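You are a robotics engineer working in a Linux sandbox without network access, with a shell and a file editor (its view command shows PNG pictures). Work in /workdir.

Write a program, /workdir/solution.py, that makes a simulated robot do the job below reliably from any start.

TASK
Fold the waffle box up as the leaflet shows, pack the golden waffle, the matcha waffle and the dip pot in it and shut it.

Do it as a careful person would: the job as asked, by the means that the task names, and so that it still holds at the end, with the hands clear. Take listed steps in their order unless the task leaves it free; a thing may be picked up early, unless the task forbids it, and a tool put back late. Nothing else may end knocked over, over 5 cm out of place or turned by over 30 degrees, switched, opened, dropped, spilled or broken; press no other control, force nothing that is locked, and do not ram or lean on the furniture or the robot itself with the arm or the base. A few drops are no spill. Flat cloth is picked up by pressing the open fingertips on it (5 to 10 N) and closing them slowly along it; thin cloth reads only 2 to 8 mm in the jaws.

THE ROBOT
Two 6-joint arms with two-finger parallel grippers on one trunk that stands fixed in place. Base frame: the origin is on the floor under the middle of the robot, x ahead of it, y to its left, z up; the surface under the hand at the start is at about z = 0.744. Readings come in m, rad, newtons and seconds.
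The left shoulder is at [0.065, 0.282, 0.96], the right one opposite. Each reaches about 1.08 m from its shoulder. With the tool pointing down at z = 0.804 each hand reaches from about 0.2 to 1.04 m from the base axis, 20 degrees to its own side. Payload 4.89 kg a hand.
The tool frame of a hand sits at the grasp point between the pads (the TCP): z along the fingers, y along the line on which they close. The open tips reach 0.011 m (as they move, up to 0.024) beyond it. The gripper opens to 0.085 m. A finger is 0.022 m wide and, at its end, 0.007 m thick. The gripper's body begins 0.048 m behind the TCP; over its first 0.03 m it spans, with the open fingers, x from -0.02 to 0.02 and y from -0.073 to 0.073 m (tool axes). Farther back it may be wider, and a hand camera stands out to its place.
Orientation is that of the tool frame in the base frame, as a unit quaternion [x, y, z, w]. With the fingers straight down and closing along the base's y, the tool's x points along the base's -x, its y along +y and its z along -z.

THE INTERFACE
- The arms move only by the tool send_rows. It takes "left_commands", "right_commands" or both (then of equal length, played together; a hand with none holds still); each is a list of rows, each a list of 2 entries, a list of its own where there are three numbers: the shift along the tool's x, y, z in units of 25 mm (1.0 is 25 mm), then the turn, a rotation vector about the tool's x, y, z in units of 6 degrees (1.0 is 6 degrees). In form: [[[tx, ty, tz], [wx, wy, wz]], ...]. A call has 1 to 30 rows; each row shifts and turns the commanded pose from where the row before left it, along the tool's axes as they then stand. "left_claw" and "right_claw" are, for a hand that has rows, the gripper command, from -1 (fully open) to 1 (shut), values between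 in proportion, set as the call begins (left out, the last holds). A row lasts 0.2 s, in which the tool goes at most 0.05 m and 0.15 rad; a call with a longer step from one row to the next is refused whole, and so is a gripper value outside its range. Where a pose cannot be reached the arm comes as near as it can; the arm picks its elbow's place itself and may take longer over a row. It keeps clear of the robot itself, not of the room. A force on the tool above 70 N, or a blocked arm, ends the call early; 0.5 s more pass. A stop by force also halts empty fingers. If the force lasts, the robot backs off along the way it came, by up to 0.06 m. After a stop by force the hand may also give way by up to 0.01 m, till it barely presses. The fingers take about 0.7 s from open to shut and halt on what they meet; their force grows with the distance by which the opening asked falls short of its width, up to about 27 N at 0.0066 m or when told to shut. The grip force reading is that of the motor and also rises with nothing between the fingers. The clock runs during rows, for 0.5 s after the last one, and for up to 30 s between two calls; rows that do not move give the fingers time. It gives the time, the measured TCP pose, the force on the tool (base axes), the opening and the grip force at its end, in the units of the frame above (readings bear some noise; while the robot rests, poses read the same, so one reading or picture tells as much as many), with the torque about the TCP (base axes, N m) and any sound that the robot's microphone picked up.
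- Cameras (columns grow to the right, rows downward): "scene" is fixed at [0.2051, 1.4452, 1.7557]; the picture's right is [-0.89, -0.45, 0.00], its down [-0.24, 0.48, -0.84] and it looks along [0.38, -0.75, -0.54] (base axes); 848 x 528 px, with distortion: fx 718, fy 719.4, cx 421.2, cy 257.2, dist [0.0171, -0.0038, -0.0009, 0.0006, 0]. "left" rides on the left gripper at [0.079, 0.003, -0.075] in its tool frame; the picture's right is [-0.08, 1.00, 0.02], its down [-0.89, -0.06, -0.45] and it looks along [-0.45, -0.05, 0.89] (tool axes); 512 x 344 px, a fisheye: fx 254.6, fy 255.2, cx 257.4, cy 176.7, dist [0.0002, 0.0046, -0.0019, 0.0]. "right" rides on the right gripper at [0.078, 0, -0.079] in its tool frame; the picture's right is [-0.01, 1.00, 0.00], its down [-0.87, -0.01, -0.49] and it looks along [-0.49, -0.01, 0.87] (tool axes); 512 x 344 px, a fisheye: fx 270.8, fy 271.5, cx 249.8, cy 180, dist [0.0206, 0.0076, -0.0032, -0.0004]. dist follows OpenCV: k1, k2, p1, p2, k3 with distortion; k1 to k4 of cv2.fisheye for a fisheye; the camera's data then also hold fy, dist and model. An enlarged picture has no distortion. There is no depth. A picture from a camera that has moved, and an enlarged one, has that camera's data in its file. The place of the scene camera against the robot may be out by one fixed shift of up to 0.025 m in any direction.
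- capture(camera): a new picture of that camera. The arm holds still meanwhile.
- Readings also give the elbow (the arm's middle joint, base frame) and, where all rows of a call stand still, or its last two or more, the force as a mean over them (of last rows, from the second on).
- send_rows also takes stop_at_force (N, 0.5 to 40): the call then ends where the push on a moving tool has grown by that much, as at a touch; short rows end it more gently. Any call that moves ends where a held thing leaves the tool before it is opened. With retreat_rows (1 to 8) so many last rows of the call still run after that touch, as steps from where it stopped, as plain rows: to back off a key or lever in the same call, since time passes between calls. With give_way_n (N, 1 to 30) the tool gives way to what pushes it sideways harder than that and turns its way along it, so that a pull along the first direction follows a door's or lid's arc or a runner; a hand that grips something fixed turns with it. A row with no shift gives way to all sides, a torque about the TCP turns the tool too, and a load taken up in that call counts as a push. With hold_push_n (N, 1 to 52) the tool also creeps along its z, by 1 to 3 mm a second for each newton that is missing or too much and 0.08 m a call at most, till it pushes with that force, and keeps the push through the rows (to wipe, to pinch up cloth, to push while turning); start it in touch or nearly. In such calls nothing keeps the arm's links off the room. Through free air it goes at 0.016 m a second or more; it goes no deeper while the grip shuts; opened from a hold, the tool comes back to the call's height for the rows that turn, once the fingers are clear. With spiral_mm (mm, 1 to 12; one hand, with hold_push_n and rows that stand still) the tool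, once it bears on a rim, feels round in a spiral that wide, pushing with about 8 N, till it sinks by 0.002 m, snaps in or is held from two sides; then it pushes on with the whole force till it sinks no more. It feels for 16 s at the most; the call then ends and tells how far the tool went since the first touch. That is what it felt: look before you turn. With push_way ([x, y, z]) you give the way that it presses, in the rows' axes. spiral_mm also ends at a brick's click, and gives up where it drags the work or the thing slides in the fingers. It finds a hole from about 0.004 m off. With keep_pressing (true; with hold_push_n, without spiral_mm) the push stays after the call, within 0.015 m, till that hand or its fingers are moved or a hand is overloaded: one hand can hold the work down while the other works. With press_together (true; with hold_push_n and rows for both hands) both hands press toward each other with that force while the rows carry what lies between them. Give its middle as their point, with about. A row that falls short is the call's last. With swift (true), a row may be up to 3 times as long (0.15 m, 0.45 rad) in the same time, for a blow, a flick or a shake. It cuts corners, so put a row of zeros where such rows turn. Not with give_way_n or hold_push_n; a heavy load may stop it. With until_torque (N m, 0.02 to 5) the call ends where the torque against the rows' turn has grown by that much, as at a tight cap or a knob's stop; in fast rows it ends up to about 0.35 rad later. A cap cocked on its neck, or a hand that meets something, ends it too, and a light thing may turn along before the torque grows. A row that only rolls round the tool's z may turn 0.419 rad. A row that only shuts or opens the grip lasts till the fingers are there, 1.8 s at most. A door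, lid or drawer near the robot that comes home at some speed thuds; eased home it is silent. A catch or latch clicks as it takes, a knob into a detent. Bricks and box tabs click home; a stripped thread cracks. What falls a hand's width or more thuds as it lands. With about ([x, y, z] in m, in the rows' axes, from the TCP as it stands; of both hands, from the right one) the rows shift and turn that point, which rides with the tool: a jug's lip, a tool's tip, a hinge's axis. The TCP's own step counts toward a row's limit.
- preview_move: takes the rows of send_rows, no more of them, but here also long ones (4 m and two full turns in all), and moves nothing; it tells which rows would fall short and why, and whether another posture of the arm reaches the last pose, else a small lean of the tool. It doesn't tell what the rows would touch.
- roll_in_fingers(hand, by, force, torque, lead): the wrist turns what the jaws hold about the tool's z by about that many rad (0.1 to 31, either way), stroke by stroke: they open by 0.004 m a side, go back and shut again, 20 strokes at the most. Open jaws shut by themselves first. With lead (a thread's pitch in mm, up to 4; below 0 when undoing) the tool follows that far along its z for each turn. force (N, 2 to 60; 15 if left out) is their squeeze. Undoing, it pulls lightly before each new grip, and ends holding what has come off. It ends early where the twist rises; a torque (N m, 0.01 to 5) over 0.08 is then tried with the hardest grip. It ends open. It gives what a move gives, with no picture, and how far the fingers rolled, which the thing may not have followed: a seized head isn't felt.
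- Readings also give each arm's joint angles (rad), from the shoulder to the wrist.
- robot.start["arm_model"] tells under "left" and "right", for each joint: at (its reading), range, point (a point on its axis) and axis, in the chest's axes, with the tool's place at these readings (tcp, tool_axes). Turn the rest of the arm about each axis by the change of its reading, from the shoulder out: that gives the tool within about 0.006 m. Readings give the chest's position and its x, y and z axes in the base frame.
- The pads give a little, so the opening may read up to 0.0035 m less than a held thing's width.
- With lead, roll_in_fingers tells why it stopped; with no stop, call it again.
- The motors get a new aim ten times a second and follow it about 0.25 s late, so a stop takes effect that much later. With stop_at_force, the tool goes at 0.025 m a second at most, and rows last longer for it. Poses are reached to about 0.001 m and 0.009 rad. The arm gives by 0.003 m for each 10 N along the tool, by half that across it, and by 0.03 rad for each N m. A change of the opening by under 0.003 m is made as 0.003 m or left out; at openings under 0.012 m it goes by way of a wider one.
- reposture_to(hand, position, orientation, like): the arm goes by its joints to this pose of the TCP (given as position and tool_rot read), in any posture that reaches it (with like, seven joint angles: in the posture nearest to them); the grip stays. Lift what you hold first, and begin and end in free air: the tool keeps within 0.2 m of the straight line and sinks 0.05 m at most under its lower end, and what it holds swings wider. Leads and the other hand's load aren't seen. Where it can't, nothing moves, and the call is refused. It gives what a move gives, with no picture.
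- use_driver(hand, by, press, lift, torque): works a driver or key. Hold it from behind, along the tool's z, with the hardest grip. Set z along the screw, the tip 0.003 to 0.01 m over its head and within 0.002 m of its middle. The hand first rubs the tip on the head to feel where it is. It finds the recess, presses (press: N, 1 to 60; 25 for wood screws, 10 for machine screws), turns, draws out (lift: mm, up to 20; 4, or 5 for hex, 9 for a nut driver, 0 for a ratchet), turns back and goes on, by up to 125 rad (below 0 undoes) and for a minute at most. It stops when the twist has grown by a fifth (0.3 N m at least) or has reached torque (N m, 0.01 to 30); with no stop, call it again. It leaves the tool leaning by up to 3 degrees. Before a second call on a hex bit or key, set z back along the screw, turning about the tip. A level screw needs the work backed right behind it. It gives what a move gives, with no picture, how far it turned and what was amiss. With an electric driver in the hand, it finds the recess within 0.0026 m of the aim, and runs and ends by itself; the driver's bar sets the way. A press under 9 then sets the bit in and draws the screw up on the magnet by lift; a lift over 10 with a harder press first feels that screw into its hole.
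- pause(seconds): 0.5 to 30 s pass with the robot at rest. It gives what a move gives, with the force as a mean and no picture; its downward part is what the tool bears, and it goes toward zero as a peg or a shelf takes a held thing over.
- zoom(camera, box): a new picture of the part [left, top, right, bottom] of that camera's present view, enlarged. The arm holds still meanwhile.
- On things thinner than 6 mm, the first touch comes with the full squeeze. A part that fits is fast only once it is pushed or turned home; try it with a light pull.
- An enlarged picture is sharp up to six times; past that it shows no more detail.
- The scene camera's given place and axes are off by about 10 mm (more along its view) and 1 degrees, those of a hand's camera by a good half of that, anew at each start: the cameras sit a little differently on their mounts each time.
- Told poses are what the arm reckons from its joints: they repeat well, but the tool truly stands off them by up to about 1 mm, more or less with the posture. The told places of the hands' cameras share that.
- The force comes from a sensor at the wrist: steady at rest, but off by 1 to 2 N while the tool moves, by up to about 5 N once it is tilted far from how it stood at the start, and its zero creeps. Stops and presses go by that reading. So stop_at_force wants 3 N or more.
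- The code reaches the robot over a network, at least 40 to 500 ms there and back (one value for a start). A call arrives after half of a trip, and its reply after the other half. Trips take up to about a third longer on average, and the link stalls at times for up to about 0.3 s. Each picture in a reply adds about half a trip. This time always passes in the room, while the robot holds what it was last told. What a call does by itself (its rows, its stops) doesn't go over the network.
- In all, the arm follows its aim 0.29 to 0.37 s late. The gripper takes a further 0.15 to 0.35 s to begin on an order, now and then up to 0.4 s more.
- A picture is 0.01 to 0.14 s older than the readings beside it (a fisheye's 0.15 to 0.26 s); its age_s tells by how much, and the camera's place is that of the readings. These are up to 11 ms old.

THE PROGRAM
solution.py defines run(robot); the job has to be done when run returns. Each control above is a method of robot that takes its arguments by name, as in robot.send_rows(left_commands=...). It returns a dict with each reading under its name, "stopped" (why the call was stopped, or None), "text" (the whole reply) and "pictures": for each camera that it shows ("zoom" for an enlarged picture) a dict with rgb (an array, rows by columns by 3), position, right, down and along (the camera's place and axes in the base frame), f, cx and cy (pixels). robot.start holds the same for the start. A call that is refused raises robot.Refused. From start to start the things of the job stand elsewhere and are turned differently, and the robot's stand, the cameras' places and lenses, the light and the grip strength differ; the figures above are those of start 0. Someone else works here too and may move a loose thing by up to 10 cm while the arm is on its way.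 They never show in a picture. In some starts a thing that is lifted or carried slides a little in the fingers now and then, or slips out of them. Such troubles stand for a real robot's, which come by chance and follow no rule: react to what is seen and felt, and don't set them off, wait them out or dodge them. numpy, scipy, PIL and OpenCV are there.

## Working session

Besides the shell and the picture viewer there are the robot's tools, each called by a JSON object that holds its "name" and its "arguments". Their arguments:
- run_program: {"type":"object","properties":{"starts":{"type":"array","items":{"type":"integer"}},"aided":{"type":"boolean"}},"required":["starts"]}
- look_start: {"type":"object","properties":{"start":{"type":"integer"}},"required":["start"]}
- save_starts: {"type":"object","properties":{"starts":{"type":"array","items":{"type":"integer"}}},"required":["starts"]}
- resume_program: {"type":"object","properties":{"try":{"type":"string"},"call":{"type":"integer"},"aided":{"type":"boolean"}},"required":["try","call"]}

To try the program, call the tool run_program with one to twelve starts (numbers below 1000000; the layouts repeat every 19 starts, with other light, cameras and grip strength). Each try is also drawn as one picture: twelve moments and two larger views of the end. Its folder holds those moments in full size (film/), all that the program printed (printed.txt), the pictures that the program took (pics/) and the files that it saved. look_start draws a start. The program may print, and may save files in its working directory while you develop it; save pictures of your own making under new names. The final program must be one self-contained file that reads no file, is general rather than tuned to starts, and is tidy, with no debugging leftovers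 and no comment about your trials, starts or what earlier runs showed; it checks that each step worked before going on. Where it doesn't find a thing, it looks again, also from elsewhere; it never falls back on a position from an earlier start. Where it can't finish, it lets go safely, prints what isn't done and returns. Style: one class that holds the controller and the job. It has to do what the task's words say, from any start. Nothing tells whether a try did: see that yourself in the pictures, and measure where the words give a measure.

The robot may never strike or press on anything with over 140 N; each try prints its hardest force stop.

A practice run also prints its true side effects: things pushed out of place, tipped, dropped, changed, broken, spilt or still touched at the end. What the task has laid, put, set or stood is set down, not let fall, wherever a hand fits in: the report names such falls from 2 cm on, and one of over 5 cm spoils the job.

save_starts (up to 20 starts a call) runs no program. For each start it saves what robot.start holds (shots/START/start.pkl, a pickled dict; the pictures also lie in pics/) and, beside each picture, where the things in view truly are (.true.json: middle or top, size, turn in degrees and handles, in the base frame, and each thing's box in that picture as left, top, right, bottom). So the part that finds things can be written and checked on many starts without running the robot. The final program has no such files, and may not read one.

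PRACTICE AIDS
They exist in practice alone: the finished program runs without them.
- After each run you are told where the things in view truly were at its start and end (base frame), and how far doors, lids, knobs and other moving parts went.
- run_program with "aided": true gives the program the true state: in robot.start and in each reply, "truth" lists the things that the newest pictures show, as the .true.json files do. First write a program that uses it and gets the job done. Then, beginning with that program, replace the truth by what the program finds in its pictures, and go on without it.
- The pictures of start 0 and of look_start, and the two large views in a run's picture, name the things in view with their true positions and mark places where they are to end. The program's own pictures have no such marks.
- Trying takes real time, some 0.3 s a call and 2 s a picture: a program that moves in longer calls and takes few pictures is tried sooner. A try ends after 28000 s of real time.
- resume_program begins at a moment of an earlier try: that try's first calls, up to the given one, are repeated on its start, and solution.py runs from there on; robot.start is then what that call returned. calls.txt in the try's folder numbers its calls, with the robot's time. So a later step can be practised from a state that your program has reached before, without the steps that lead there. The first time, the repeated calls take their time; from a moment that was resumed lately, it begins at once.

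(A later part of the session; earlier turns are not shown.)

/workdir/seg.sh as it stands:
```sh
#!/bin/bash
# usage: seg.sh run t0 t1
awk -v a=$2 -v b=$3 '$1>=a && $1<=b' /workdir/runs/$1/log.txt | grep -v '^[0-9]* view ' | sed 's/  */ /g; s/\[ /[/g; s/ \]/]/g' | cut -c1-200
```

```bash
cd /workdir && for r in 067_start97 067_start100 067_start102 067_start105 067_start107 067_start109 067_start110 067_start112 067_start113 067_start99 067_start106; do echo == $r; grep -v ' view ' runs/$r/log.txt | awk '/STEP fold_up/{n++} n==1' | grep ' sw ' | sed -n 2,8p | sed 's/  */ /g; s/\[ /[/g; s/ \]/]/g; s/ H .*//' | cut -d' ' -f4- | tr '\n' ';'; echo; done; ./seg.sh 067_start101 345 540 | sed 's/ H .*//'
```

```text
== 067_start97
[58.7 0.8] F [-0.2 4.1];[51.7 -0.8] F [6.6 1.8];[51.1 -1.] F [14.1 2.8];[59.1 8.6] F [0.1 0.6] LS=17.5;[52. -0.3] F [0.3 0.9];[-19.6 40.1] F [2.5 2.4] LS=116.1;[52.5 75.8] F [-0.6 -0.3] LS=58.6;
== 067_start100
[58.5 0.] F [0.9 5.6];[51.9 -0.7] F [6.9 3.2];[51.4 -0.8] F [13.1 2.8];[59.4 8.1] F [0. 0.3] LS=17.2;[51.4 -0.6] F [0.8 -0.2];[-19.9 40.5] F [2.4 3.1] LS=116.5;[52.4 75.4] F [0.4 -0.1] LS=59.5;
== 067_start102
[60.4 0.4] F [0.6 5.3];[52.5 -0.5] F [6.4 0.9];[51.5 -0.6] F [13.2 -0.5];[59.2 7.9] F [0.2 -0.6] RS=16.8;[52.8 -0.4] F [1. -0.5];[-18.6 39.7] F [2.7 2.6] RS=115.7;[52.4 74.8] F [0.3 -1.1] RS=59;
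== 067_start105
[58.1 0.] F [1.8 6.2];[51.4 -0.5] F [9.3 4.];[51. -0.5] F [14.6 5.1];[58.3 8.2] F [0.1 0.3] RS=18.2;[51.6 -0.2] F [1.4 2.4] RS=17.1;[-21. 40.4] F [1.9 4.8] RS=118.8;[51.8 75.] F [0.3 -0.2] RS=61.5;
== 067_start107
[57.9 0.5] F [1.3 4.9];[51.7 -0.9] F [10.7 4.3];[50.4 -0.9] F [12.9 3.4];[58.1 7.9] F [-0.1 0.3] RS=17.5;[51. -0.9] F [0.8 1.3];[-20. 38.5] F [2.5 1.8] RS=117.4;[51.4 75.] F [-0.3 -0.1] RS=59.9;
== 067_start109
[58.3 -0.1] F [-0.2 5.2];[51.2 -0.4] F [8.5 4.9];[50.8 -0.7] F [14.5 4.8];[58.5 7.9] F [-0.3 0.8] LS=17.2;[51.4 -0.4] F [0.7 1.1];[-20.8 41.2] F [1.7 3.9] LS=116.5;[52.1 75.2] F [-0.6 -0.1] LS=58.8;
== 067_start110
[57.8 1.1] F [1.4 6.5];[50.9 -0.5] F [6.2 4.6];[49.8 -0.5] F [14.1 3.];[58.1 8.5] F [-0.1 -0.1] RS=16.3;[51.6 -0.2] F [0.4 0.2];[-20.4 40.3] F [1.9 2.9] RS=115.9;[51.6 76.] F [0.2 -0.8] RS=59.1;
== 067_start112
[59.9 -0.4] F [-0.4 5.];[52.4 -0.9] F [6.2 3.4];[51.4 -0.4] F [13. 0.7];[59. 7.5] F [-1.1 0.6] RS=17.3;[52.7 -0.5] F [1.2 1.7] RS=15.1;[-18.1 40.8] F [1.7 5.] RS=114.3;[52.5 74.7] F [-0.2 -0.4] RS=58.1;
== 067_start113
[60.2 0.9] F [0.9 8.9];[52.5 -0.3] F [6.3 2.1];[51.6 -0.3] F [13.9 0.8];[57.7 7.] F [-0. 0.] RS=17.9;[52.4 -0.1] F [2.2 3.3] RS=14.8;[-19.9 38.1] F [2.5 2.8] RS=118;[52. 74.5] F [0.1 -0.4] RS=60.5;
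== 067_start99
[58.7 -0.3] F [0.8 4.9];[51.1 -0.7] F [5.5 3.2];[50.1 -0.9] F [13.4 4.4];[58.1 7.9] F [-0.1 0.1] RS=18.1;[51.9 -0.3] F [-0.5 0.8];[-21.4 40.3] F [1.3 4.6] RS=120.2;[51.5 75.] F [-0.6 -0.3] RS=60.9;
== 067_start106

359 box 0.91 0.90 0.91 true-est [-0.4 -1. -0.3] yaw 0.5 t0 LS -0/0
359 team right room 25 cost 0 hold 1
376 press l at [25.3 -7.5 9.6] err [4.8 1.2 25.2] F [-0.2 -0.6 48.8] w0.0 true-est [-0.4 -1. -0.3] yaw 0.5 t0
386 box 0.96 0.96 0.96 true-est [-0.1 -1.2 -0.3] yaw 0.3 t0 
403 sw r [59.3 8.5] F [-0.8 0.1]
404 sw r [59.7 -2.] F [-0.6 0.4]
406 sw r [59.1 -2.8] F [0.7 3.5]
407 sw r [54.9 -0.5] F [15.2 3.6]
408 sw r [54.5 -0.5] F [23. 5.1]
411 sw r [59. 9.1] F [-0.4 0.8]
412 sw r [52.8 -0.3] F [1.6 1.]
416 sw r [-19. 38.] F [0.3 0.2]
418 sw r [52.9 76.1] F [-0.9 -0.1]
426 sw r [-33.6 25.7] F [0.9 0.2]
428 pressed to 149.8
432 pressed to 149.8
439 pressed to 149.8
442 sw r [26. 85.4] F [0.8 -0.5]
447 resync right [-0.8 0.5 1.3] 0.004
448 box 0.94 0.95 0.94 true-est [-0.7 -1.2 -0.3] yaw 0.2 t0 LS 1/0
454 box 0.91 0.91 0.91 true-est [-0.5 -1.4 -0.3] yaw 0.2 t0 LS 0/0
454 CHECK left side 
454 TROUBLE the left side is not folded
454 STEP fold_up left side
459 resync right [1. -1.4 -1.2] 0.008
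469 box 0.95 0.96 0.95 true-est [-1.2 -0.1 -0.3] yaw 0.4 t0 LS 0/0
469 team left room 25 cost 0 hold 1
483 resync right [1.6 -0.2 1.] 0.007
494 press r at [24.7 -24.6 5.9] err [4.6 1.1 26.9] F [0.2 1.8 47.7] w0.0 true-est [-0.2 -0.1 -0.3] yaw 0.4 t0
499 box 0.84 0.84 0.84 true-est [-0.5 -0.1 -0.3] yaw 0.4 t0 
511 sw l [58.8 7.3] F [-0.2 -0.2]
513 sw l [58.8 -2.1] F [1. 1.3]
514 sw l [58.5 -2.5] F [0.8 5.]
516 sw l [54.7 -0.9] F [16.1 5.8]
517 sw l [54.3 -0.9] F [25.3 6.]
520 sw l [58.2 8.] F [0.1 -0.3]
521 sw l [52.8 -0.6] F [2.8 2.7]
523 >> ['stopped in row 8 (left hand): the force on the tool passed its limit at 85 N (the readings are from after the stop); the commanded pose is now the mea']
525 TROUBLE the left arm stopped: stopped in row 8 (left hand): the force on the tool passed its limit at 85 N (the readings are from after the stop); the commanded pose is now the measured one
533 resync left [-1.9 -1. -1.] 0.016
```

View /workdir/runs/067_start101/film.png

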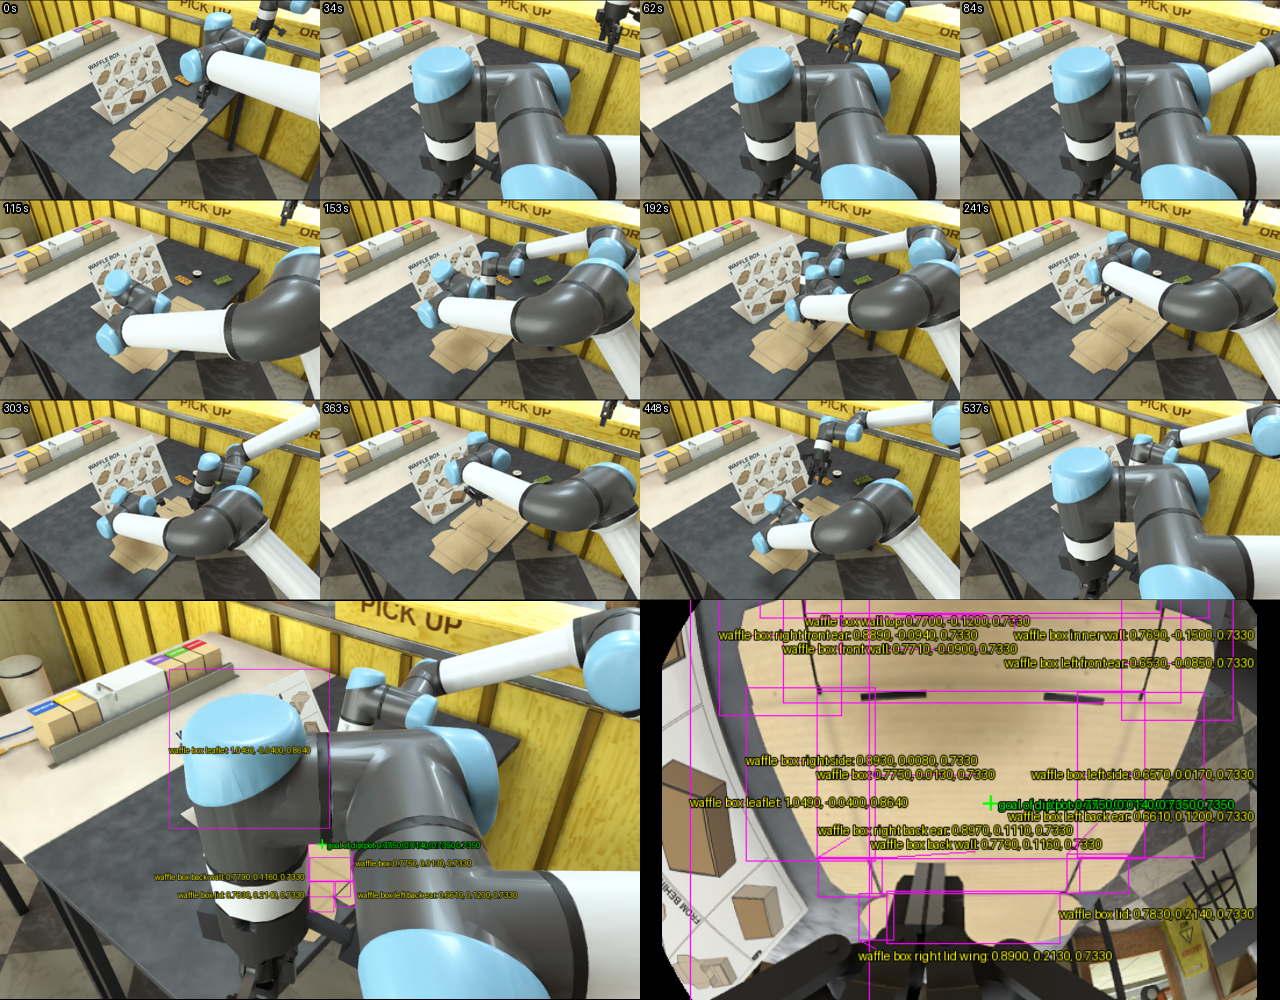

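```bash
cd /workdir && cat src/f_pack.py
```

```text
    # ------------------------------------------------------------------ packing

    def grasps(self, food, frame, slack=24, rise=35, off_middle=0):
        """The poses on a food that lies in this frame, by hand, grip and spin; those that score above 0 will do."""
        width, spins = food.size[1], range(0, 360, 15 if food.name == 'dip pot' else 180)
        grips = [tool(vec(off_middle, 0, 3 + 8 * cos(lean) + 11 * sin(lean) + abs(sin(cant)) * (width / 2 + 7)),
                      turn(X, cant) @ turn(Y, lean) @ turn(Z, roll) @ DOWN, Z * (tip_length(width) - 8))
                 for lean, cant, roll in GRIPS]
        frames = np.array([[rigid(up * Z) @ frame @ level(vec(0, 0, 0, spin)) for up in (0, rise)] for spin in spins])
        poses = frames @ np.array(grips)[:, None, None]
        rooms = np.reshape([self.room_for(arm_shape(hand, poses, width + slack), self.card_blocks()[1:], 0)
                            for hand in HANDS], (2, len(GRIPS), len(spins), 2)).min(3)
        rows = np.reshape([stances(hand, np.concatenate(poses[:, :, 0])) for hand in HANDS], (*rooms.shape, 7))
        return SimpleNamespace(poses=poses[:, :, 0], frames=frames[:, 0], stances=rows, rise=rise, width=width + slack,
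                               scores=rooms + 20 * np.sign(rooms - 2) - abs(GRIPS) @ vec((0.2,), (0.5,), (0,)))

    def best_grip(self, picks, puts):
        """The score of the best grip that does for both ends with little turning between them, and those ends."""
        change = picks.stances[:, :, :, None] - puts.stances[:, :, None]
        scores = np.minimum(picks.scores[:, :, :, None], puts.scores[:, :, None])
        scores -= np.maximum(scores, 0) * np.tanh(0.8 * norm(change[..., 3:6], axis=-1) + abs(change[..., 6]) / 1000)
        scores *= 1 - 0.2 * self.retries * np.random.default_rng(self.retries).random(scores.shape)
        hand, grip, *spins = np.unravel_index(scores.argmax(), scores.shape)
        return scores.max(), *(SimpleNamespace(hand=HANDS[hand], pose=end.poses[grip, spin], frame=end.frames[spin],
                                               rise=end.rise, width=end.width) for end, spin in zip((picks, puts), spins))

    def free_frames(self, food):
        """Frames on bare table in which the food could be set down, in easy reach."""
        blocks = self.room_blocks()[1:] + self.card_blocks() + self.food_blocks()
        spots = self.table_top(70)[4:, 1:4].reshape(-1, 3)
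        spots = spots[np.min([block_gaps(spots + up * Z, blocks) for up in (0, 60, 120)], 0) > 80]
        spots = sorted(spots, key=lambda spot: max(norm(spot - ARM_BASE * MIRROR[hand]) for hand in HANDS))
        return [level(np.r_[spot, yaw]) for spot in spots[:7] for yaw in range(0, 180, 180 if food.name == 'dip pot' else 30)]

    def grip_force(self, hand, count=4):
        readings = []
        for _ in range(count):
            self.pause(0.5)
            readings.append(self.reply[hand + '_grasp_force'])
        return np.mean(readings)

    def grip_gently(self, hand, food):
        """Creep up on a food's width, since jaws that aim past it crush it; on a waffle, tighten a little."""
        pot = food.name == 'dip pot'
        for opening in food.size[1] + np.arange(1.5, -8, -0.3):
            self.set_grip(hand, opening + 3.6)  # the jaws make a small change only by way of a wider opening
            self.set_grip(hand, opening)
            if self.grip_force(hand, 1) > 0.15 and self.grip_force(hand) > (1 if pot else 0.55):
                break
        else:
            raise RuntimeError('the jaws find nothing')
        for squeeze in () if pot else (3.1, 6.2):
            self.set_grip(hand, opening - squeeze)
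            if self.grip_force(hand) > 1:
                break
        self.note('touch at %.1f, squeeze %.1f, %.1f N' % (opening, opening - self.grip[hand], self.reply[hand + '_grasp_force']))  #dbg

    def lower(self, hand, pose):
        """Go down to a pose in the base frame, slowly enough not to dent a food that is in the way."""
        self.run_path(hand, [inv(self.box) @ pose], step=1, stop_at_force=3.5)

    def take_hold(self, food, pick):
        hand = pick.hand
        self.park(OTHER[hand])
        self.travel(hand, rigid(pick.rise * Z) @ pick.pose, pick.width)
        shift = self.food_shift(hand, food, pick.frame)
        if shift is None or norm(shift) > 8 + 4 * self.retries:
            raise RuntimeError(f'the {food.name} has moved')
        self.lower(hand, pick.pose)
        self.grip_gently(hand, food)

    def set_down(self, put, shift=0):
        """Lower the food from above its place, less its shift in the fingers, and let go of it."""
        pose = rigid(1.5 * Z - shift) @ put.pose
        self.move({put.hand: [rigid(put.rise * Z) @ pose]})
        with suppress(RuntimeError):
            self.lower(put.hand, pose)
        landed = self.pose(put.hand)[2, 3] < pose[2, 3] + 10
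        if landed:
            self.set_grip(put.hand, put.width)
            self.carried = None
        self.move({put.hand: [rigid(put.rise * Z) @ pose]}, step=10)
        if not landed:
            raise RuntimeError('something is in the way of the food')

    def carry(self, food, pick, put):
        """Take a food from one place to another. If that goes wrong, put it back."""
        hand = pick.hand
        self.take_hold(food, pick)
        self.carried = SimpleNamespace(size=food.size, pose=inv(pick.pose) @ pick.frame)
        try:
            self.nudge(hand, pick.rise * Z, step=8)
            self.travel(hand, rigid(put.rise * Z) @ put.pose)
            if self.grip_force(hand) < 0.3:
                raise RuntimeError(f'the {food.name} has slipped out')
            shift = self.food_shift(hand, food, self.pose(hand) @ self.carried.pose)
            along = put.frame[:3, 0]
            self.set_down(put, 0 if shift is None else along * (shift @ along))
        finally:
            if self.carried and self.grip_force(hand) > 0.3:
                self.travel(hand, rigid(pick.rise * Z) @ pick.pose)
                self.set_down(pick)
            self.carried = None

    def turn_waffle(self, food):
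        """Push or rake one end of a waffle round the other with a fingertip, so that a hand can take it."""
        def ease(frame):
            return max(self.grasps(food, frame, off_middle=off).scores.max() - off / 2 for off in (0, 30))

        things = self.room_blocks()[1:] + self.food_blocks()
        outline = vec(*product((-0.5, 0, 0.5), (-0.5, 0.5), (0, 1))) * food.size
        ways, before = [], ease(level(food.place))
        for end, side, angle in product((-1, 1), (-1, 1), (25, 45, 60, 75)):
            pivot, spot = -45 * end * X, vec(end * (food.size[0] / 2 - 13), side * food.size[1] / 2, 0)
            frames = [level(food.place) @ tool(pivot, turn(Z, -end * side * part), pivot) for part in np.linspace(0, angle, 5)]
            swept = np.concatenate([apply(frame, outline) for frame in frames[1:]])
            gain = ease(frames[-1]) - before
            if gain < 0 or block_gaps(swept, things).min() < 8 or apply(inv(level(self.corner)), swept)[:, 0].min() < 15:
                continue
            frames = np.array(frames)
            points, normals = frames[:, :3, 3] + frames[:, :3, :3] @ spot, side * frames[:, :3, 1]
            for hand, swing, tilt, roll in product(HANDS, range(-165, 181, 15), (0, 25, 40, 55), (0, 180)):
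                rotation = turn(Z, heading(normals[2]) + swing) @ turn(Y, tilt) @ turn(Z, roll) @ DOWN
                low = 4 + tilt / 8
                overreach = (WAFFLE_HEIGHT - low) * np.maximum(normals @ rotation[:, 2], 0) / cos(tilt)
                poses = [fingertip(points[k] + (gap + overreach[k]) * normals[k] + (up + 11 * sin(tilt)) * Z, normals[k], rotation)
                         for k, gap, up in ((0, 0, 40), (0, 8 - tilt / 6, low), *product(range(1, 5), (0,), (low,)), (4, 0, 40))]
                shape = arm_shape(hand, poses, 0)
                if self.room_for(shape, [], 0).min() > 0:
                    ways.append(SimpleNamespace(hand=hand, poses=poses, shape=shape, swept=swept,
                                                cost=tilt / 10 + 3 * abs(sin(swing)) - gain))
                    ways[-1].turned = frames[-1], (angle, swing, tilt)  #dbg
        if not ways:
            raise RuntimeError(f'no hand reaches the {food.name}')
        ways = sorted(ways, key=lambda way: way.cost)[:30]

        def planner(_):
            card = self.card_blocks()
            for way in ways:
                way.room = min(self.room_for(way.shape, card, 0).min(), block_gaps(way.swept, card).min() - 8)
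                way.score = way.room + 15 * np.sign(way.room) - (way.cost - ways[0].cost) / 2
            return max(ways, key=lambda way: way.score)

        way = self.make_room(planner)
        self.note('turn %s room %.0f cost %.0f' % (way.hand, way.room, way.cost - before), way.turned[1])  #dbg
        self.turned = way.turned[0]  #dbg
        self.park(OTHER[way.hand])
        self.travel(way.hand, way.poses[0], 0)
        self.lower(way.hand, way.poses[1])
        self.move({way.hand: way.poses[2:-1]}, step=3, stop_at_force=5)
        self.log('turned', way.hand)  #dbg
        self.nudge(way.hand, 35 * Z)

    def bring_in_reach(self, food):
        """Slide the box out of the way, or draw a waffle nearer by its end, or else turn it."""
        def planner(_):
            room = max(self.grasps(food, level(food.place), off_middle=off).scores.max() - off / 3 for off in offsets)
            return SimpleNamespace(score=room, room=room)

        offsets = (0,) if food.name == 'dip pot' else (0, 30)
        with suppress(RuntimeError):
            self.make_room(planner)
        if food.name == 'dip pot' or self.grasps(food, level(food.place)).scores.max() > 0:
            return
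        picks = self.grasps(food, level(food.place), off_middle=30)
        score, pick, _ = self.best_grip(picks, picks)
        if score < 0:
            return self.turn_waffle(food)
        draws = [rigid(turn(Z, bearing) @ vec(60, 0, 2)) for bearing in range(0, 360, 30)]
        draw = max(draws, key=lambda draw: min(
            self.grasps(food, draw @ level(food.place), off_middle=30).scores.flat[picks.scores.argmax()] + 15,
            self.grasps(food, draw @ level(food.place)).scores.max()))
        self.note('draw', pick.hand, '%.0f' % score, draw[:2, 3])  #dbg
        self.take_hold(food, pick)
        self.move({pick.hand: [draw @ pick.pose]}, step=3, stop_at_force=5)
        self.set_grip(pick.hand, pick.width)
        self.nudge(pick.hand, pick.rise * Z)
        food.place[:2] += draw[:2, 3]

    def pack(self, name):
        """Set a food down in the box; first turn it or move it on the table if no one grip does for that."""
        self.let_go()
        for _ in range(6):
            food = self.find_food(name)
            if self.lies_in_box(food):
                return self.find_packed(self.nearest(food.place[:3]), name)
            if name == 'dip pot':
                edge = min(self.far * other.place[0] - other.size[1] / 2 for other in self.packed.values())
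                across = max(edge - food.size[1] / 2 - 6, (edge - PACKING_SPAN - 1) / 2)
            else:
                across = -22 if self.packed else 20
            slot = vec(self.far * across, 2, 3, 90)
            picks, puts = self.grasps(food, level(food.place)), self.grasps(food, self.box @ level(slot), 8, 70)
            score, pick, put = self.best_grip(picks, puts)
            self.note('direct %s %.0f pick %.0f put %.0f' % (pick.hand, score, picks.scores.max(), puts.scores.max()))  #dbg
            if picks.scores.max() < 0:
                self.bring_in_reach(food)
                continue
            goal = puts
            for stage in [self.grasps(food, frame) for frame in self.free_frames(food) if score < 15]:
                staged = 0.7 * min(self.best_grip(picks, stage)[0], 0.7 * self.best_grip(stage, puts)[0])
                if staged > score:
                    score, goal = staged, stage
            if score < 0:
                break
            _, pick, put = self.best_grip(picks, goal)
            self.note('stage %s %.0f' % (pick.hand, score)) if goal is not puts else 0  #dbg
            self.carry(food, pick, put)
            food.place = np.r_[put.frame[:3, 3], heading(put.frame[:, 0])]
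            if goal is puts:
                return self.find_packed(put.hand, name)
        raise RuntimeError(f"the {name} can't be brought to the box")

    def lies_in_box(self, food):
        return abs(apply(inv(self.box), food.place[:3])).max() < 75

    def find_packed(self, hand, name):
        """Make sure by sight that a food lies on the box's floor, and note where."""
        self.inspect(hand)
        views = []
        for distance in (240, 290, 200):
            views.append(self.look(hand, apply(self.box, vec(*product((-70, 0, 70), (-55, 0, 55), (10,)))), distance, views))
            food = self.spot_food(views[-1], name, 3)
            if food and self.lies_in_box(food):
                self.note('packed', food.size, self.food_error(name, level(food.place)))  #dbg
                food.size = (self.foods.pop(name, None) or self.packed[name]).size
                food.place = np.r_[apply(inv(self.box), food.place[:3]), food.place[3] - self.place[3]]
                self.note('  at', food.place)  #dbg
                self.packed[name] = food
                return food
        raise RuntimeError(f'the {name} is not in the box')

    def push_aside(self, name):
        """Push a waffle in the box to the far side, to make room for what comes next."""
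        food = self.packed[name]
        start = self.far * food.place[0] - food.size[1] / 2 - 7 - 27 * abs(cos(food.place[3]))
        end = PACKING_SPAN - 2 - sum(other.size[1] for other in self.packed.values())
        rows = [(-80.5 - edge, up, 0) for edge, up in ((start, 75), (start, 5.5), (end, 5.5), (end - 6, 5.5), (end - 6, 75))]
        ways = self.strokes(self.near + ' side', rows, 0, rolls=(0, 180), shifts=(-self.far * food.place[1],), leans=(0,))
        for way in ways:
            way.width = 40
        way = self.rank(ways, self.card_blocks())[0]
        if self.retries or way.room < 2:
            way = self.team_up(ways, ON_WALL)
        else:
            self.park(OTHER[way.hand])
        self.travel(way.hand, self.box @ way.poses[0], way.width)
        self.lower(way.hand, self.box @ way.poses[1])
        self.move({way.hand: [self.box @ way.poses[2]]}, step=1.2, stop_at_force=3.5)
        self.log('pushed', way.hand)  #dbg
        self.nudge(way.hand, -6 * self.far * X)
        self.nudge(way.hand, 70 * Z)
        food.place[0] = self.far * (end + food.size[1] / 2)
        food = self.find_packed(way.hand, name)
        if self.far * food.place[0] - food.size[1] / 2 < end - 4:
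            raise RuntimeError(f'the {name} leaves no room')

    # ------------------------------------------------------------------ shutting

    def raise_lid(self, names):
        """Lift the open lid till its creases keep it high enough for a hand to get behind it."""
        wall, lid = self.angles['back wall'], self.angles['lid']
        if wall + lid > 55:
            return
        arc = [(out, max(up, 8), tilt) for out, up, tilt in scooping((53.2, 125), [(wall - 6, lid), (66, lid + 8), (90, 35)])]
        away = [(arc[0][0] + 70, arc[0][1], 55), (arc[0][0] + 80, arc[0][1] + 40, 45)]
        way = self.team_up(self.strokes('back wall', away + arc[::-3], 75), ON_WALL, **dict(zip(names, (90, 35))))
        self.enter(way, away[1], 75)
        self.angles.update(zip(names, (50, 15)))
        self.sweep(way, away[:1] + arc, 75, step=20)
        self.pause(10)
        self.sweep(way, arc[::-1] + away, 75, step=20)
        self.check(way.hand, 'back wall', 26, 'lid')

    def shut(self, names):
        """With the open hand astride the back corner, bring the lid down; tuck the flap in with the other."""
        def astride(lid):
            return 1.8, 44.2, 90 - lid + np.degrees(np.arcsin(12 * sin(lid) / 75))

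        def tucking(way, lid, flap):
            out, up = chain((153, 180), (53.2, 90), (142.9, 90 - lid), (28, 90 - lid - flap), (1.5, 180 - lid - flap))
            normal = vec(-cos(lid + flap), 0, sin(lid + flap))
            return way.frame @ fingertip(vec(out, 0, up), normal, turn(Y, 45) @ way.grip)

        def together(lids, flap):
            stopped = self.move({front.hand: [self.box @ tucking(front, lid, flap) for lid in lids],
                                 rear.hand: [self.box @ pose for pose in stroke(rear, map(astride, lids), 75)]})
            if stopped:
                raise RuntimeError(f'the arms stopped: {stopped}')

        if self.angles['lid'] > 84:
            return
        under = [(190, 60, 62), (112.4, 26.6, 62), (75.2, 46.2, 60), (30.2, 50.7, 58)]
        ways = self.strokes('back wall', [*under, *map(astride, (35, 60, 90)), (20, 100, 9)], 75)
        for way in ways:
            way.partners = self.strokes('front wall', [(55, 125, 45), (24, 66, 45), (60, 110, 45)], 0, (0, 180), hands=[OTHER[way.hand]])
            for partner in way.partners:
                partner.poses[1:1] = [tucking(partner, 68, 40), tucking(partner, 76, 122)]
        rear = self.team_up(ways, ON_WALL, **dict(zip(names, (90, 55))))
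        front = rear.partner
        self.enter(rear, under[0], 75)
        self.angles.update(zip(names, (90, 55)))
        self.sweep(rear, [*under[1:], *map(astride, (35, 45, 55))], 75, step=15)
        self.log('55', front.hand)  #dbg
        if self.force(front.hand)[2] < ON_WALL.force / 3:
            raise RuntimeError('the box has slipped away')
        self.holder = None
        self.lift_off(front.hand, 12)
        self.nudge(front.hand, -50 * Y)
        self.travel(front.hand, self.box @ front.poses[0])
        self.sweep(rear, [astride(68)], 75)
        self.log('68', rear.hand)  #dbg
        spring = self.load(rear)[1]
        self.run_path(front.hand, [tucking(front, 68, flap) for flap in (40, 55, 70, 90, 108)], step=8)
        for flap in (122, 134, 146):
            together([68, *range(68, 77)], flap)
            self.log('in', front.hand)  #dbg
            self.log('in', rear.hand)  #dbg
            if self.load(rear)[1] < spring + 1.5:
                break
            together(range(76, 67, -1), flap)
        else:
            raise RuntimeError('the flap stands on the front wall')
        self.run_path(front.hand, front.poses[-2:], step=15)
        self.sweep(rear, map(astride, range(77, 92)), 75, stop_at_force=12)
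        self.angles.update(zip(names, (89, 91, 88)))
        self.pause(20)
        self.log('held', rear.hand)  #dbg
        self.nudge(rear.hand, vec(0, 6, 10), step=2)
        self.sweep(rear, [(20, 100, 9)], 75)
        self.pause(5)
        self.check(rear.hand, 'lid', 84, 'back wall')
```

```bash
cd /workdir && ./seg.sh 067_start99 1480 1850 | sed 's/ H .*//' | cut -c1-150 | grep -v 'creep\|resync' | tail -50
```

```text
1485 tray l at [-0.4 23.6 8.2] err [-0.3 -1. 0.2] F [-0. -0.2 0.3] w0.0 BW=32.4 IW=102.3 L=5.2 true-est [0.2 -0.4 -0.3] yaw -0.1 t0
1487 sw l [-30.6 150.5] F [-0.5 -0.3] 
1492 box 0.80 0.79 0.80 true-est [0.6 0. -0.3] yaw 0.1 t0 BW 34/32 L 4/5
1504 box 0.71 0.71 0.71 true-est [0.6 0.2 -0.3] yaw 0.1 t0 BW 34/32 L 3/5
1522 found [112.7 54.2 21.] g: true-est [-0.2 -1. -0.8] yaw 0 t0 [108 51 22]
1522 direct right 25 pick 39 put 44
1535 food_shift [0. 0. 0.] 1.00 g: true-est [0.2 1. -0.8] yaw 0 t0 [108 51 22]
1620 touch at 51.2, squeeze 6.2, 1.5 N
1634 food_shift [3. 1. 0.] 0.90 g: true-est [-0.7 0.3 -2.7] yaw 0 t0 [108 51 22]
1662 box 0.73 0.73 0.73 true-est [1.2 0.8 -0.3] yaw 0.1 t0 BW 34/32 L 4/5
1675 box 0.67 0.68 0.67 true-est [0.3 0.5 -0.3] yaw -0.1 t0 BW 35/32 L 3/5
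1679 packed [110.3 52.2 21.] g: true-est [0.3 -0. 0.2] yaw -0 t0 [108 51 22]
1679 at [-18.7 0.8 3. -90.]
1679 STEP push_aside golden waffle
1722 pushed l at [-13.6 -0.1 5.1] err [-0.8 -0.8 -0.5] F [0.4 0.3 0.4] w39.7 true-est [0.3 0.5 -0.3] yaw -0.1 t0
1728 box 0.82 0.82 0.82 true-est [0.8 0.2 -0.3] yaw 0.1 t0 BW 35/32 L 3/5
1740 box 0.71 0.72 0.71 true-est [0.7 0.3 -0.3] yaw 0.1 t0 BW 35/32 L 2/5
1745 packed [111.5 53.7 21.] g: true-est [1.1 -0. 0.2] yaw -0 t0 [108 51 22]
1745 at [-50.4 0.9 3. -89.7]
1745 STEP pack matcha waffle
1758 found [112.3 54. 21.] m: true-est [-0.2 -0.1 -0.8] yaw 0 t0 [108 51 22]
1758 direct right -57 pick -57 put -25
1758 turn right room 25 cost -34 (45, 165, 40)
1791 turned r at [-160.5 567.9 15.1] err [-0.7 0.8 -1.] F [-0.2 0.1 0.1] w0.0 true-est [0.7 0.3 -0.3] yaw 0.1 t0
1796 found [112.4 53.4 21.] m: true-est [0.1 -0.1 0.2] yaw 0 t0 [108 51 22]
1796 direct right -28 pick 37 put -24
1796 TROUBLE the matcha waffle can't be brought to the box
1796 STEP pack matcha waffle
1812 box 0.81 0.80 0.81 true-est [0.9 0.4 -0.3] yaw 0.1 t0 BW 34/32 L 3/5
1823 box 0.74 0.75 0.74 true-est [0.9 0.3 -0.3] yaw 0.1 t0 BW 34/32 L 3/5
1841 found [112.6 54.2 21.] m: true-est [-0.1 0.1 0.2] yaw 1 t0 [108 51 22]
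1841 direct right -24 pick 37 put -25
1841 TROUBLE the matcha waffle can't be brought to the box
1841 STEP pack matcha waffle
```

```bash
cd /workdir && for d in runs/066_* runs/067_*; do echo -n "$d: "; grep -E ' found | direct |touch at' $d/log.txt | sed 's/  */ /g; s/\[ /[/g' | awk '/found/{gsub(/[\[\]]/,""); printf "| %s est %s true %s ", $6, $4, $(NF-1)} /direct/{printf "put %s ", $NF} /touch/{printf "touch %s ", $4}'; echo; done
```

```text
runs/066_start102: | g: est 49.1 true 50 put 45 touch 47.9, | m: est 51.5 true 50 put 30 touch 49.4, | d: est 44.1 true 44 put 45 touch 43.5, 
runs/066_start104: | g: est 50.6 true 49 put 45 | g: est 50.5 true 49 put 45 touch 48.4, | g: est 49.6 true 49 put 45 touch 48.1, | m: est 51.4 true 49 put 27 touch 47.5, | d: est 50.4 true 50 put 44 | d: est 51.5 true 50 put 43 touch 48.2, 
runs/066_start108: | g: est 53.8 true 52 put 45 touch 51.4, | g: est 51.1 true 52 put 45 touch 51.4, | m: est 53.9 true 52 put 23 touch 50.6, | d: est 44.1 true 44 put 45 touch 42.6, 
runs/066_start113: 
runs/066_start96: | g: est 51.4 true 48 put 45 touch 47.8, | m: est 50.5 true 48 put 21 touch 47.5, | d: est 44.1 true 44 put 45 touch 42.6, 
runs/066_start97: | g: est 44.6 true 47 put 45 | g: est 45.4 true 47 put 45 touch 46.6, | g: est 44.9 true 47 put 45 touch 45.2, | m: est 47.5 true 47 put 38 touch 46.0, | m: est 47.6 true 47 put 38 touch 45.8, | d: est 46.6 true 48 put 45 touch 46.6, 
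runs/066_start98: | g: est 50.2 true 50 put 44 touch 50.2, | m: est 51.9 true 50 put 27 touch 49.5, | m: est 53.1 true 50 put 26 touch 49.5, | m: est 52.1 true 50 put 27 touch 49.4, | d: est 49.1 true 50 put 45 touch 47.9, 
runs/066_start99: 
runs/067_start100: | g: est 50.7 true 49 put 45 touch 49.5, | m: est 51.6 true 49 put 27 | m: est 51.4 true 49 put 27 touch 48.7, | d: est 45.4 true 46 put 45 touch 44.5, 
runs/067_start101: 
runs/067_start102: | g: est 48.1 true 50 put 45 touch 47.2, | m: est 51.5 true 50 put 31 touch 48.5, | d: est 44.1 true 44 put 45 touch 43.5, 
runs/067_start105: | g: est 46.6 true 46 put 45 touch 45.1, | m: est 48.3 true 46 put 33 touch 45.9, | d: est 49.1 true 50 put 45 touch 47.6, 
runs/067_start106: | g: est 46. true 45 put 45 touch 43.3, | m: est 46.9 true 45 put 38 touch 44.2, | d:? est 48.5 true 24. put 45 touch 47.3, 
runs/067_start107: | g: est 43.5 true 46 put 45 touch 45.0, | m: est 47. true 46 put 45 touch 44.6, | d: est 45.4 true 47 put 45 touch 45.4, 
runs/067_start109: | g: est 52.8 true 52 put 45 touch 51.6, | g: est 51.3 true 52 put 45 touch 50.1, | m: est 53.7 true 52 put 20 touch 51.6, | d: est 50.4 true 50 put 43 touch 48.6, 
runs/067_start110: | g: est 44.7 true 44 put 45 | g: est 44.7 true 44 put 45 touch 44.4, | g: est 45.3 true 44 put 45 touch 43.5, | m: est 47.1 true 44 put 39 touch 44.4, | d: est 46.3 true 46 put 45 touch 44.8, 
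runs/067_start112: | g: est 46.6 true 48 put 45 touch 47.5, | m: est 50.3 true 48 put 35 touch 48.5, | m: est 49.6 true 48 put 36 touch 47.5, | d: est 44.1 true 45 put 45 touch 43.2, 
runs/067_start113: | g: est 48.6 true 48 put 45 touch 46.5, | m: est 50.2 true 48 put 27 | m: est 49.8 true 48 put 27 touch 47.1, | d: est 49.1 true 50 put 45 touch 48.2, 
runs/067_start97: | g: est 44.6 true 47 put 45 | g: est 45.2 true 47 put 45 touch 46.4, | m: est 47.8 true 47 put 37 touch 46.6, | m: est 47.7 true 47 put 37 touch 45.9, | d: est 47.2 true 48 put 45 touch 46.9, 
runs/067_start99: | g: est 54.2 true 51 put 44 touch 51.2, | m: est 54. true 51 put -25 | m: est 53.4 true 51 put -24 | m: est 54.2 true 51 put -25 | m: est 54.4 true 51 put -25 | m: est 54.4 true 51 put -25 
```

```bash
cd /workdir && for d in runs/066_* runs/067_*; do echo -n "$d: "; grep -E '^[0-9]+ +at \[' $d/log.txt | sed 's/  */ /g; s/\[ /[/g' | awk '{gsub(/[\[\]]/,""); printf "(%s %s %s) ", $3,$4,$6}'; echo; done; grep -E 'heard|IW=|WT=' runs/067_start99/log.txt | sed 's/  */ /g; s/ H .*//' | cut -c1-140 | tail -22
```

```text
runs/066_start102: (19.7 3.5 89.8) (54.3 4.2 89.9) (-19.2 0.5 89.9) (1.5 1.5 90.2) (-42.8 4.5 156.) 
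runs/066_start104: (19.6 2.4 89.9) (55. 1.4 89.8) (-24.3 1.1 89.2) (4.3 1.5 90.5) (-49.2 1.4 76.6) 
runs/066_start108: (-18.3 1.6 -89.6) (-54.2 1. -90.4) (22.8 1. -90.) (-0.2 2.1 -90.1) (55.3 1.8 -92.1) 
runs/066_start113: 
runs/066_start96: (-19.3 4.9 -90.3) (-50. 6.6 -90.4) (22.2 -0.8 -90.3) (1.9 1.9 -90.4) (46.3 2.1 -90.3) 
runs/066_start97: (20.4 4.2 90.1) (56.7 4. 90.1) (-21.8 -0.5 90.2) (8.4 -0.3 90.2) (-39.3 5.6 45.1) 
runs/066_start98: (19.3 1.2 -269.7) (53.5 2.5 -269.9) (-25.3 1.8 -270.7) (1.3 2.8 -270.8) (-45.1 0.7 -270.7) 
runs/066_start99: 
runs/067_start100: (18.3 1.2 89.2) (53.5 1.9 89.4) (-24.3 0.4 89.1) (2.3 2.3 90.3) (-47.5 5.3 179.1) 
runs/067_start101: 
runs/067_start102: (20.1 6.2 90.4) (56.2 5.9 89.8) (-20.8 2.5 89.9) (3.1 3. 90.1) (-42.1 4.4 65.) 
runs/067_start105: (-20.6 3.9 -89.1) (-54.9 4.7 -89.3) (21.7 2.3 -90.2) (-6.8 3.7 -90.2) (45.6 1.7 -89.3) 
runs/067_start106: (20.7 4.4 90.5) (54.7 4.4 90.6) (-24.6 -0.7 90.6) (7.4 -0.9 90.6) (-41.7 1.9 45.5) 
runs/067_start107: (-20.1 1.1 -90.2) (-59.6 2. -90.2) (21.4 1.1 -90.2) (-11.5 2. -90.4) (40.4 0.6 -101.8) 
runs/067_start109: (19.3 2.3 89.8) (51.5 1.7 89.9) (-25.6 1.2 89.4) (2.2 0.6 89.9) (-58. 2. 89.5) 
runs/067_start110: (-19.4 -4.2 -90.9) (-56. -3. -89.9) (23.6 8.3 -90.7) (-8.3 8.1 -90.7) (43.3 1.5 -0.4) 
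runs/067_start112: (20.9 2.4 89.5) (57.4 3.6 90.3) (-22.7 3.5 90.) (7.4 3.5 90.5) (-44.7 3.8 78.5) 
runs/067_start113: (19.1 1.3 90.4) (53.7 1.5 89.5) (-22.2 4.1 90.) (5. 4.9 90.1) (-53.2 2.3 90.1) 
runs/067_start97: (17.4 -1.4 90.1) (56. 0. 89.9) (-22.7 1.8 89.9) (8.6 0.7 90.1) (-36.4 4.4 134.8) 
runs/067_start99: (-18.7 0.8 -90.) (-50.4 0.9 -89.7) 
874 sw l [83.5 29.9] F [ 0.1 -2.2] FW=12.9 IW=12.2 WT=9
877 sw l [14.1 88.5] F [-1.2 -1.9] FW=76.7 IW=9.1 LFE=88.6 LS=88.9 RFE=88.4 RS=87.8 WT=6.1
880 sw l [122.3 94.4] F [-1.6 -1.2] FW=35 IW=5.1 LFE=85.4 RFE=84.5 WT=1.1
940 sw l [-32.4 66.5] F [5.1 3.2] FW=90.5 IW=22.9 LFE=90.1 LS=88.1 RFE=90.6 WT=54.5
944 sw l [-33.7 16.2] F [-5.9 3.9] IW=62 LS=90 RFE=89.6 RS=90 WT=96.6
946 sw l [-31.3 18.7] F [-8.9 -1.7] FW=88.9 IW=64.7 WT=95.6
948 sw l [-30. 19.4] F [-18.9 -5.5] IW=66.3 WT=94.5
949 sw l [-29.1 19.6] F [-21.3 -7.2] IW=68.5 WT=92.9
951 sw l [-27.1 19.9] F [-19.6 -6.4] IW=75 WT=88.4
952 sw l [-25.4 20. ] F [-21.5 -7.1] IW=81.1 WT=84.2
954 sw l [-23.7 20. ] F [-21.4 -6.7] IW=87.4 WT=80.1
956 sw l [-21.9 20.1] F [-22.5 -6.8] IW=93.7 WT=76.2
957 sw l [-19.9 20.1] F [-22.3 -6.5] IW=99.8 WT=72.6
959 sw l [-16.8 20.4] F [-21.4 -6.2] FW=89.8 IW=108.2 WT=69.6
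960 sw l [-14.7 20.2] F [-22.5 -5.6] IW=110.1
966 sw l [-14.6 12.8] F [-3.3 -2.2] IW=104.2 WT=76.1
972 sw l [-12.9 13.2] F [-31.6 -7.9] IW=104.9 WT=75.3
983 sw l [-11. 13.5] F [-32.1 -9.7] IW=105.7 WT=74.5
1017 sw l [-8.9 12.1] F [-7.6 -0.4] IW=104.3 WT=75.9
1020 sw l [-30.3 88.9] F [1.5 0. ] IW=103.1
1387 tray l at [-0.2 24.4 6.9] err [-0.1 -0.2 -1.1] F [ 0.4 -0.3 0.1] w0.0 BW=30 L=4.9 WT=76.7 true-est [-0.6 -0.8 -0.3] yaw -0.1 t0
1485 tray l at [-0.4 23.6 8.2] err [-0.3 -1. 0.2] F [-0. -0.2 0.3] w0.0 BW=32.4 IW=102.3 L=5.2 true-est [ 0.2 -0.4 -0.3] yaw -0.1 t0
```

```bash
cd /workdir; for d in runs/066_* runs/067_*; do echo -n "$d: "; grep -v ' view ' $d/log.txt | awk '/STEP/{on=0} /STEP roll_front/{on=1} on' | awk '/heard/{printf "%s %s%s%s; ", $1,$4,$5,$6} /STEP/{printf "T%s ", $1} {for(i=1;i<=NF;i++){if($i~/^WT=/)wt=$i; if($i~/^IW=/)iw=$i; if($i~/^FW=/)fw=$i}; n++} END{print wt, iw, fw, n}'; done; ./seg.sh 067_start99 955 1030 | sed 's/ H .*//' | cut -c1-100
```

```text
runs/066_start102: T778 880 click,click']; WT=80.6 IW=98.6 FW=89.9 19
runs/066_start104: T806 WT=76.7 IW=102.3 FW=89.7 43
runs/066_start108: T731 804 click,click']; WT=80.8 IW=98.5 FW=89.9 20
runs/066_start113:    
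runs/066_start96: T724 794 click,click']; WT=80.5 IW=98.7 FW=89.9 21
runs/066_start97: T663 741 click,click']; WT=80.3 IW=98.8 FW=89.9 23
runs/066_start98: T718 785 click,click']; WT=80.6 IW=98.6 FW=89.9 17
runs/066_start99: T810 T886 T988 T1089 WT=51 IW=62.2 FW=42.4 76
runs/067_start100: T761 851 click,click']; WT=80.3 IW=98.9 FW=89.7 23
runs/067_start101:    
runs/067_start102: T874 989 click,click']; WT=80.5 IW=98.6 FW=89.6 26
runs/067_start105: T752 846 click,click']; WT=80.6 IW=98.7 FW=90 23
runs/067_start106: T731 WT=78.9 IW=100 FW=89.9 38
runs/067_start107: T632 707 click,click']; WT=80.2 IW=98.8 FW=89.7 20
runs/067_start109: T726 797 click,click']; WT=80.7 IW=98.4 FW=90 19
runs/067_start110: T802 847 click,click']; WT=81.1 IW=98.2 FW=89.8 19
runs/067_start112: T768 843 click,click']; WT=80.9 IW=98.4 FW=89.9 20
runs/067_start113: T892 1023 click,click']; WT=80.3 IW=98.9 FW=89.8 23
runs/067_start97: T702 782 click,click']; WT=80.3 IW=98.9 FW=89.9 23
runs/067_start99: T891 WT=75.9 IW=103.1 FW=89.8 45
956 sw l [-21.9 20.1] F [-22.5 -6.8] IW=93.7 WT=76.2
957 sw l [-19.9 20.1] F [-22.3 -6.5] IW=99.8 WT=72.6
959 sw l [-16.8 20.4] F [-21.4 -6.2] FW=89.8 IW=108.2 WT=69.6
960 sw l [-14.7 20.2] F [-22.5 -5.6] IW=110.1
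962 sw l [-14.2 20.4] F [-29.7 -6.3]
966 sw l [-14.6 12.8] F [-3.3 -2.2] IW=104.2 WT=76.1
969 sw l [-13.9 12.8] F [-22.7 -7.4]
971 sw l [-13.5 12.8] F [-28. -8.2]
972 sw l [-12.9 13.2] F [-31.6 -7.9] IW=104.9 WT=75.3
976 sw l [-13.3 13.] F [-1.8 -1.5]
979 sw l [-13.1 13.2] F [-19.1 -7.5]
981 sw l [-11.4 13.4] F [-33.2 -10.]
983 sw l [-11. 13.5] F [-32.1 -9.7] IW=105.7 WT=74.5
987 sw l [-11.2 11.4] F [-5.2 -3.4]
989 sw l [-11.2 11.6] F [-23.7 -7.6]
991 sw l [-10.5 11.9] F [-36. -9.4]
992 sw l [-10.2 12.] F [-35.1 -9.6]
997 sw l [-10.5 11.8] F [-5.1 -3.]
999 sw l [-10.6 11.8] F [-25. -7.2]
1001 sw l [-9.7 11.7] F [-38.4 -7.4]
1003 sw l [-9.4 11.7] F [-37.4 -7.3]
1007 sw l [-9.7 11.8] F [-6.1 -1.]
1009 sw l [-9.7 11.8] F [-24.8 -4.5]
1012 sw l [-8.9 12.1] F [-42.1 -5.6]
1013 sw l [-8.6 12.1] F [-41.6 -5.4]
1017 sw l [-8.9 12.1] F [-7.6 -0.4] IW=104.3 WT=75.9
1020 sw l [-30.3 88.9] F [1.5 0.] IW=103.1
1026 resync left [-0. 2.5 -1.2] 0.007
1028 box 0.63 0.61 0.63 true-est [0.8 2.2 -0.3] yaw 0.5 t0 FW 91/90 IW 34/103
```

```bash
cd /workdir && for r in 066_start104 067_start106 067_start102 067_start110 067_start113 066_start98; do echo "== $r"; grep -v ' view ' runs/$r/log.txt | awk '/STEP/{on=0} /STEP roll_front/{on=1} on' | grep -E ' sw |heard' | sed 's/  */ /g; s/\[ /[/g; s/ \]/]/g; s/ H .*//; s/ sw . / /; s/ [LR][A-Z]*=[0-9.]*//g' | sed -n 3,22p | cut -d' ' -f2- | tr '\n' ';'; echo; done
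```

```text
== 066_start104
[-30. 19.1] F [-8.3 -0.8] FW=88.9 IW=63.9;[-28.5 22.] F [-13.3 0.] ;[-27.7 22.7] F [-19.8 0.1] IW=64.7;[-27.1 22.8] F [-23.2 -0.2] IW=65.7 WT=94.9;[-26.7 22.8] F [-22.9 0.1] IW=66.7 WT=94.2;[-26.2 22.8] F [-23.5 0.1] IW=67.6 WT=93.5;[-25.9 23.1] F [-25.5 -2.2] IW=68.8 WT=92.7;[-25.3 23.2] F [-25.5 -2.] IW=70.7 WT=91.4;[-24.3 23.] F [-25.1 -2.] IW=74.9 WT=88.4;[-22.9 23.3] F [-27.1 -2.2] IW=79.9 WT=85.1;[-22.1 23.4] F [-25.3 -1.9] IW=83.9 WT=82.4;[-20.9 23.5] F [-27.8 -2.1] IW=88.7 WT=79.3;[-20. 23.5] F [-28.6 -2.] IW=93 WT=76.6;[-18.7 23.7] F [-27.8 -2.1] IW=97.1 WT=74.2;[-17.6 23.8] F [-29.6 -0.4] IW=101.6 WT=71.8;[-15.5 23.5] F [-28. -0.9] FW=89.7 IW=107.2 WT=69.8;[-15.3 12.7] F [-4.7 -1.8] IW=109.3;[-14.6 13.1] F [-16.4 0.3] IW=110;[-14.1 13.2] F [-30.8 0.5] ;[-13.6 13.] F [-32.8 0.5] ;
== 067_start106
[-30.5 16.9] F [-10.6 -0.1] IW=63.4;[-28.2 19.1] F [-15.7 1.] IW=64.2 WT=96;[-26. 20.7] F [-17.6 0.2] IW=65.6 WT=95;[-23.9 22.1] F [-19.1 0.2] IW=67.2 WT=93.8;[-22.4 22.8] F [-21. 1.2] IW=69.1 WT=92.5;[-20.3 23.] F [-20.6 1.6] IW=79.5 WT=85.4;[-18.1 23.4] F [-22. 1.1] IW=88.9 WT=79.2;[-16.8 23.4] F [-22.6 1.2] IW=94 WT=76.1;[-14.5 23.5] F [-23.7 1.3] IW=102.3 WT=71.4;[-14.7 11.3] F [-7. -1.1] IW=105.2 WT=70;[-11.5 11.4] F [-15.5 -1.7] FW=89.9 IW=109.1 WT=71;[-9.8 11.2] F [-27. -3.];[-9.2 11.1] F [-29.6 -3.3];[-9.9 9.1] F [-6.8 -2.9] IW=102.5 WT=77.9;[-9.9 9.1] F [-23. -2.8];[-8.7 9.2] F [-29.8 -1.6];[-7.6 9.3] F [-30.4 -2.3];[-8.1 8.4] F [-7.1 -2.3];[-8. 8.5] F [-26.5 -1.1];[-7.1 8.7] F [-30.6 -2.1];
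== 067_start102
[-28.6 23.1] F [-4.8 -1.6] FW=88.8 IW=60 WT=96.8;[-24.8 25.9] F [-10.3 -2.6] IW=62.9;[-22.3 26.2] F [-17.1 -0.7] IW=63.6;[-20.6 26.3] F [-20.5 -0.9] IW=64.6 WT=95.7;[-19.8 26.2] F [-21.5 -1.1] IW=66.8 WT=94.1;[-16.9 27.3] F [-19.5 -0.7] IW=84.6 WT=82;[-14.8 27.4] F [-21.5 -0.1] IW=97.2 WT=74.2;[-12.9 27.3] F [-21.6 -0.1] FW=89.6 IW=105.6 WT=70;[-14. 15.2] F [-5.1 -2.];[-11.6 16.7] F [-14.8 -1.7] IW=109.9;[-9.6 17.1] F [-23.5 -3.3];[-8.8 17.5] F [-26.1 -3.1];>> ['heard: click, click'];[-10.8 15.2] F [-5.7 -3.5] IW=99.8 WT=80.5;[-32.7 92.2] F [-0.4 -1.1] IW=98.6;
== 067_start110
[-30.2 15.] F [-9. 0.5] FW=88.9 IW=63.5 WT=96.4;[-28.3 16.2] F [-14. 1.] IW=64.5 WT=95.7;[-25.1 18.2] F [-16.2 0.2] IW=66.3 WT=94.4;[-22.9 18.8] F [-20.6 -2.5] IW=69 WT=92.5;[-19.2 19.7] F [-16.1 -3.6] IW=85.7 WT=81.3;[-15.7 20.] F [-16.9 -4.8] IW=99.4 WT=72.9;[-12. 20.4] F [-19.8 -4.5] FW=89.8 IW=108.9 WT=69.5;[-10.2 20.9] F [-24.6 -2.7] WT=70.7;>> ['heard: click, click'];[-10.5 10.7] F [-3.7 -2.] IW=99 WT=81.1;[-32.3 89.4] F [1.2 -0.1] IW=98.2;
== 067_start113
[-31.4 16.6] F [-10.8 -0.8] IW=64 WT=96.1;[-28.7 18.3] F [-14.1 -0.9] IW=65.4 WT=95.1;[-24.1 20.1] F [-13.1 -1.] IW=76.8 WT=87.2;[-20.1 20.6] F [-14.1 -2.1] IW=93.1 WT=76.5;[-14.8 20.6] F [-12.2 -2.7] FW=89.8 IW=108.6 WT=69.6;[-11.7 21.] F [-21.8 -1.8] WT=72.3;[-10.9 20.8] F [-23.9 -1.3] IW=107.2 WT=73;>> ['heard: click, click'];[-11. 11.4] F [-1.9 -0.4] IW=100.1 WT=80.3;[-31.2 89.7] F [2.7 -0.1] IW=98.9;
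== 066_start98
[-28.7 18.3] F [-9.1 -1.] FW=88.9 IW=63.6 WT=96.4;[-25.7 21.4] F [-12.2 0.1] IW=65.4 WT=95.1;[-21.4 22.7] F [-11.5 0.1] IW=86.8 WT=80.6;[-16.3 23.3] F [-14.1 -2.1] IW=105.6 WT=69.9;[-12.2 23.1] F [-14.8 -2.4] FW=89.9 IW=109.3 WT=70.8;[-9.9 23.1] F [-23.2 -3.3] ;>> ['heard: click, click'];[-10.7 12.3] F [-5.5 0.9] IW=99.8 WT=80.6;[-32.3 90.1] F [0.6 0.] IW=98.6;
```

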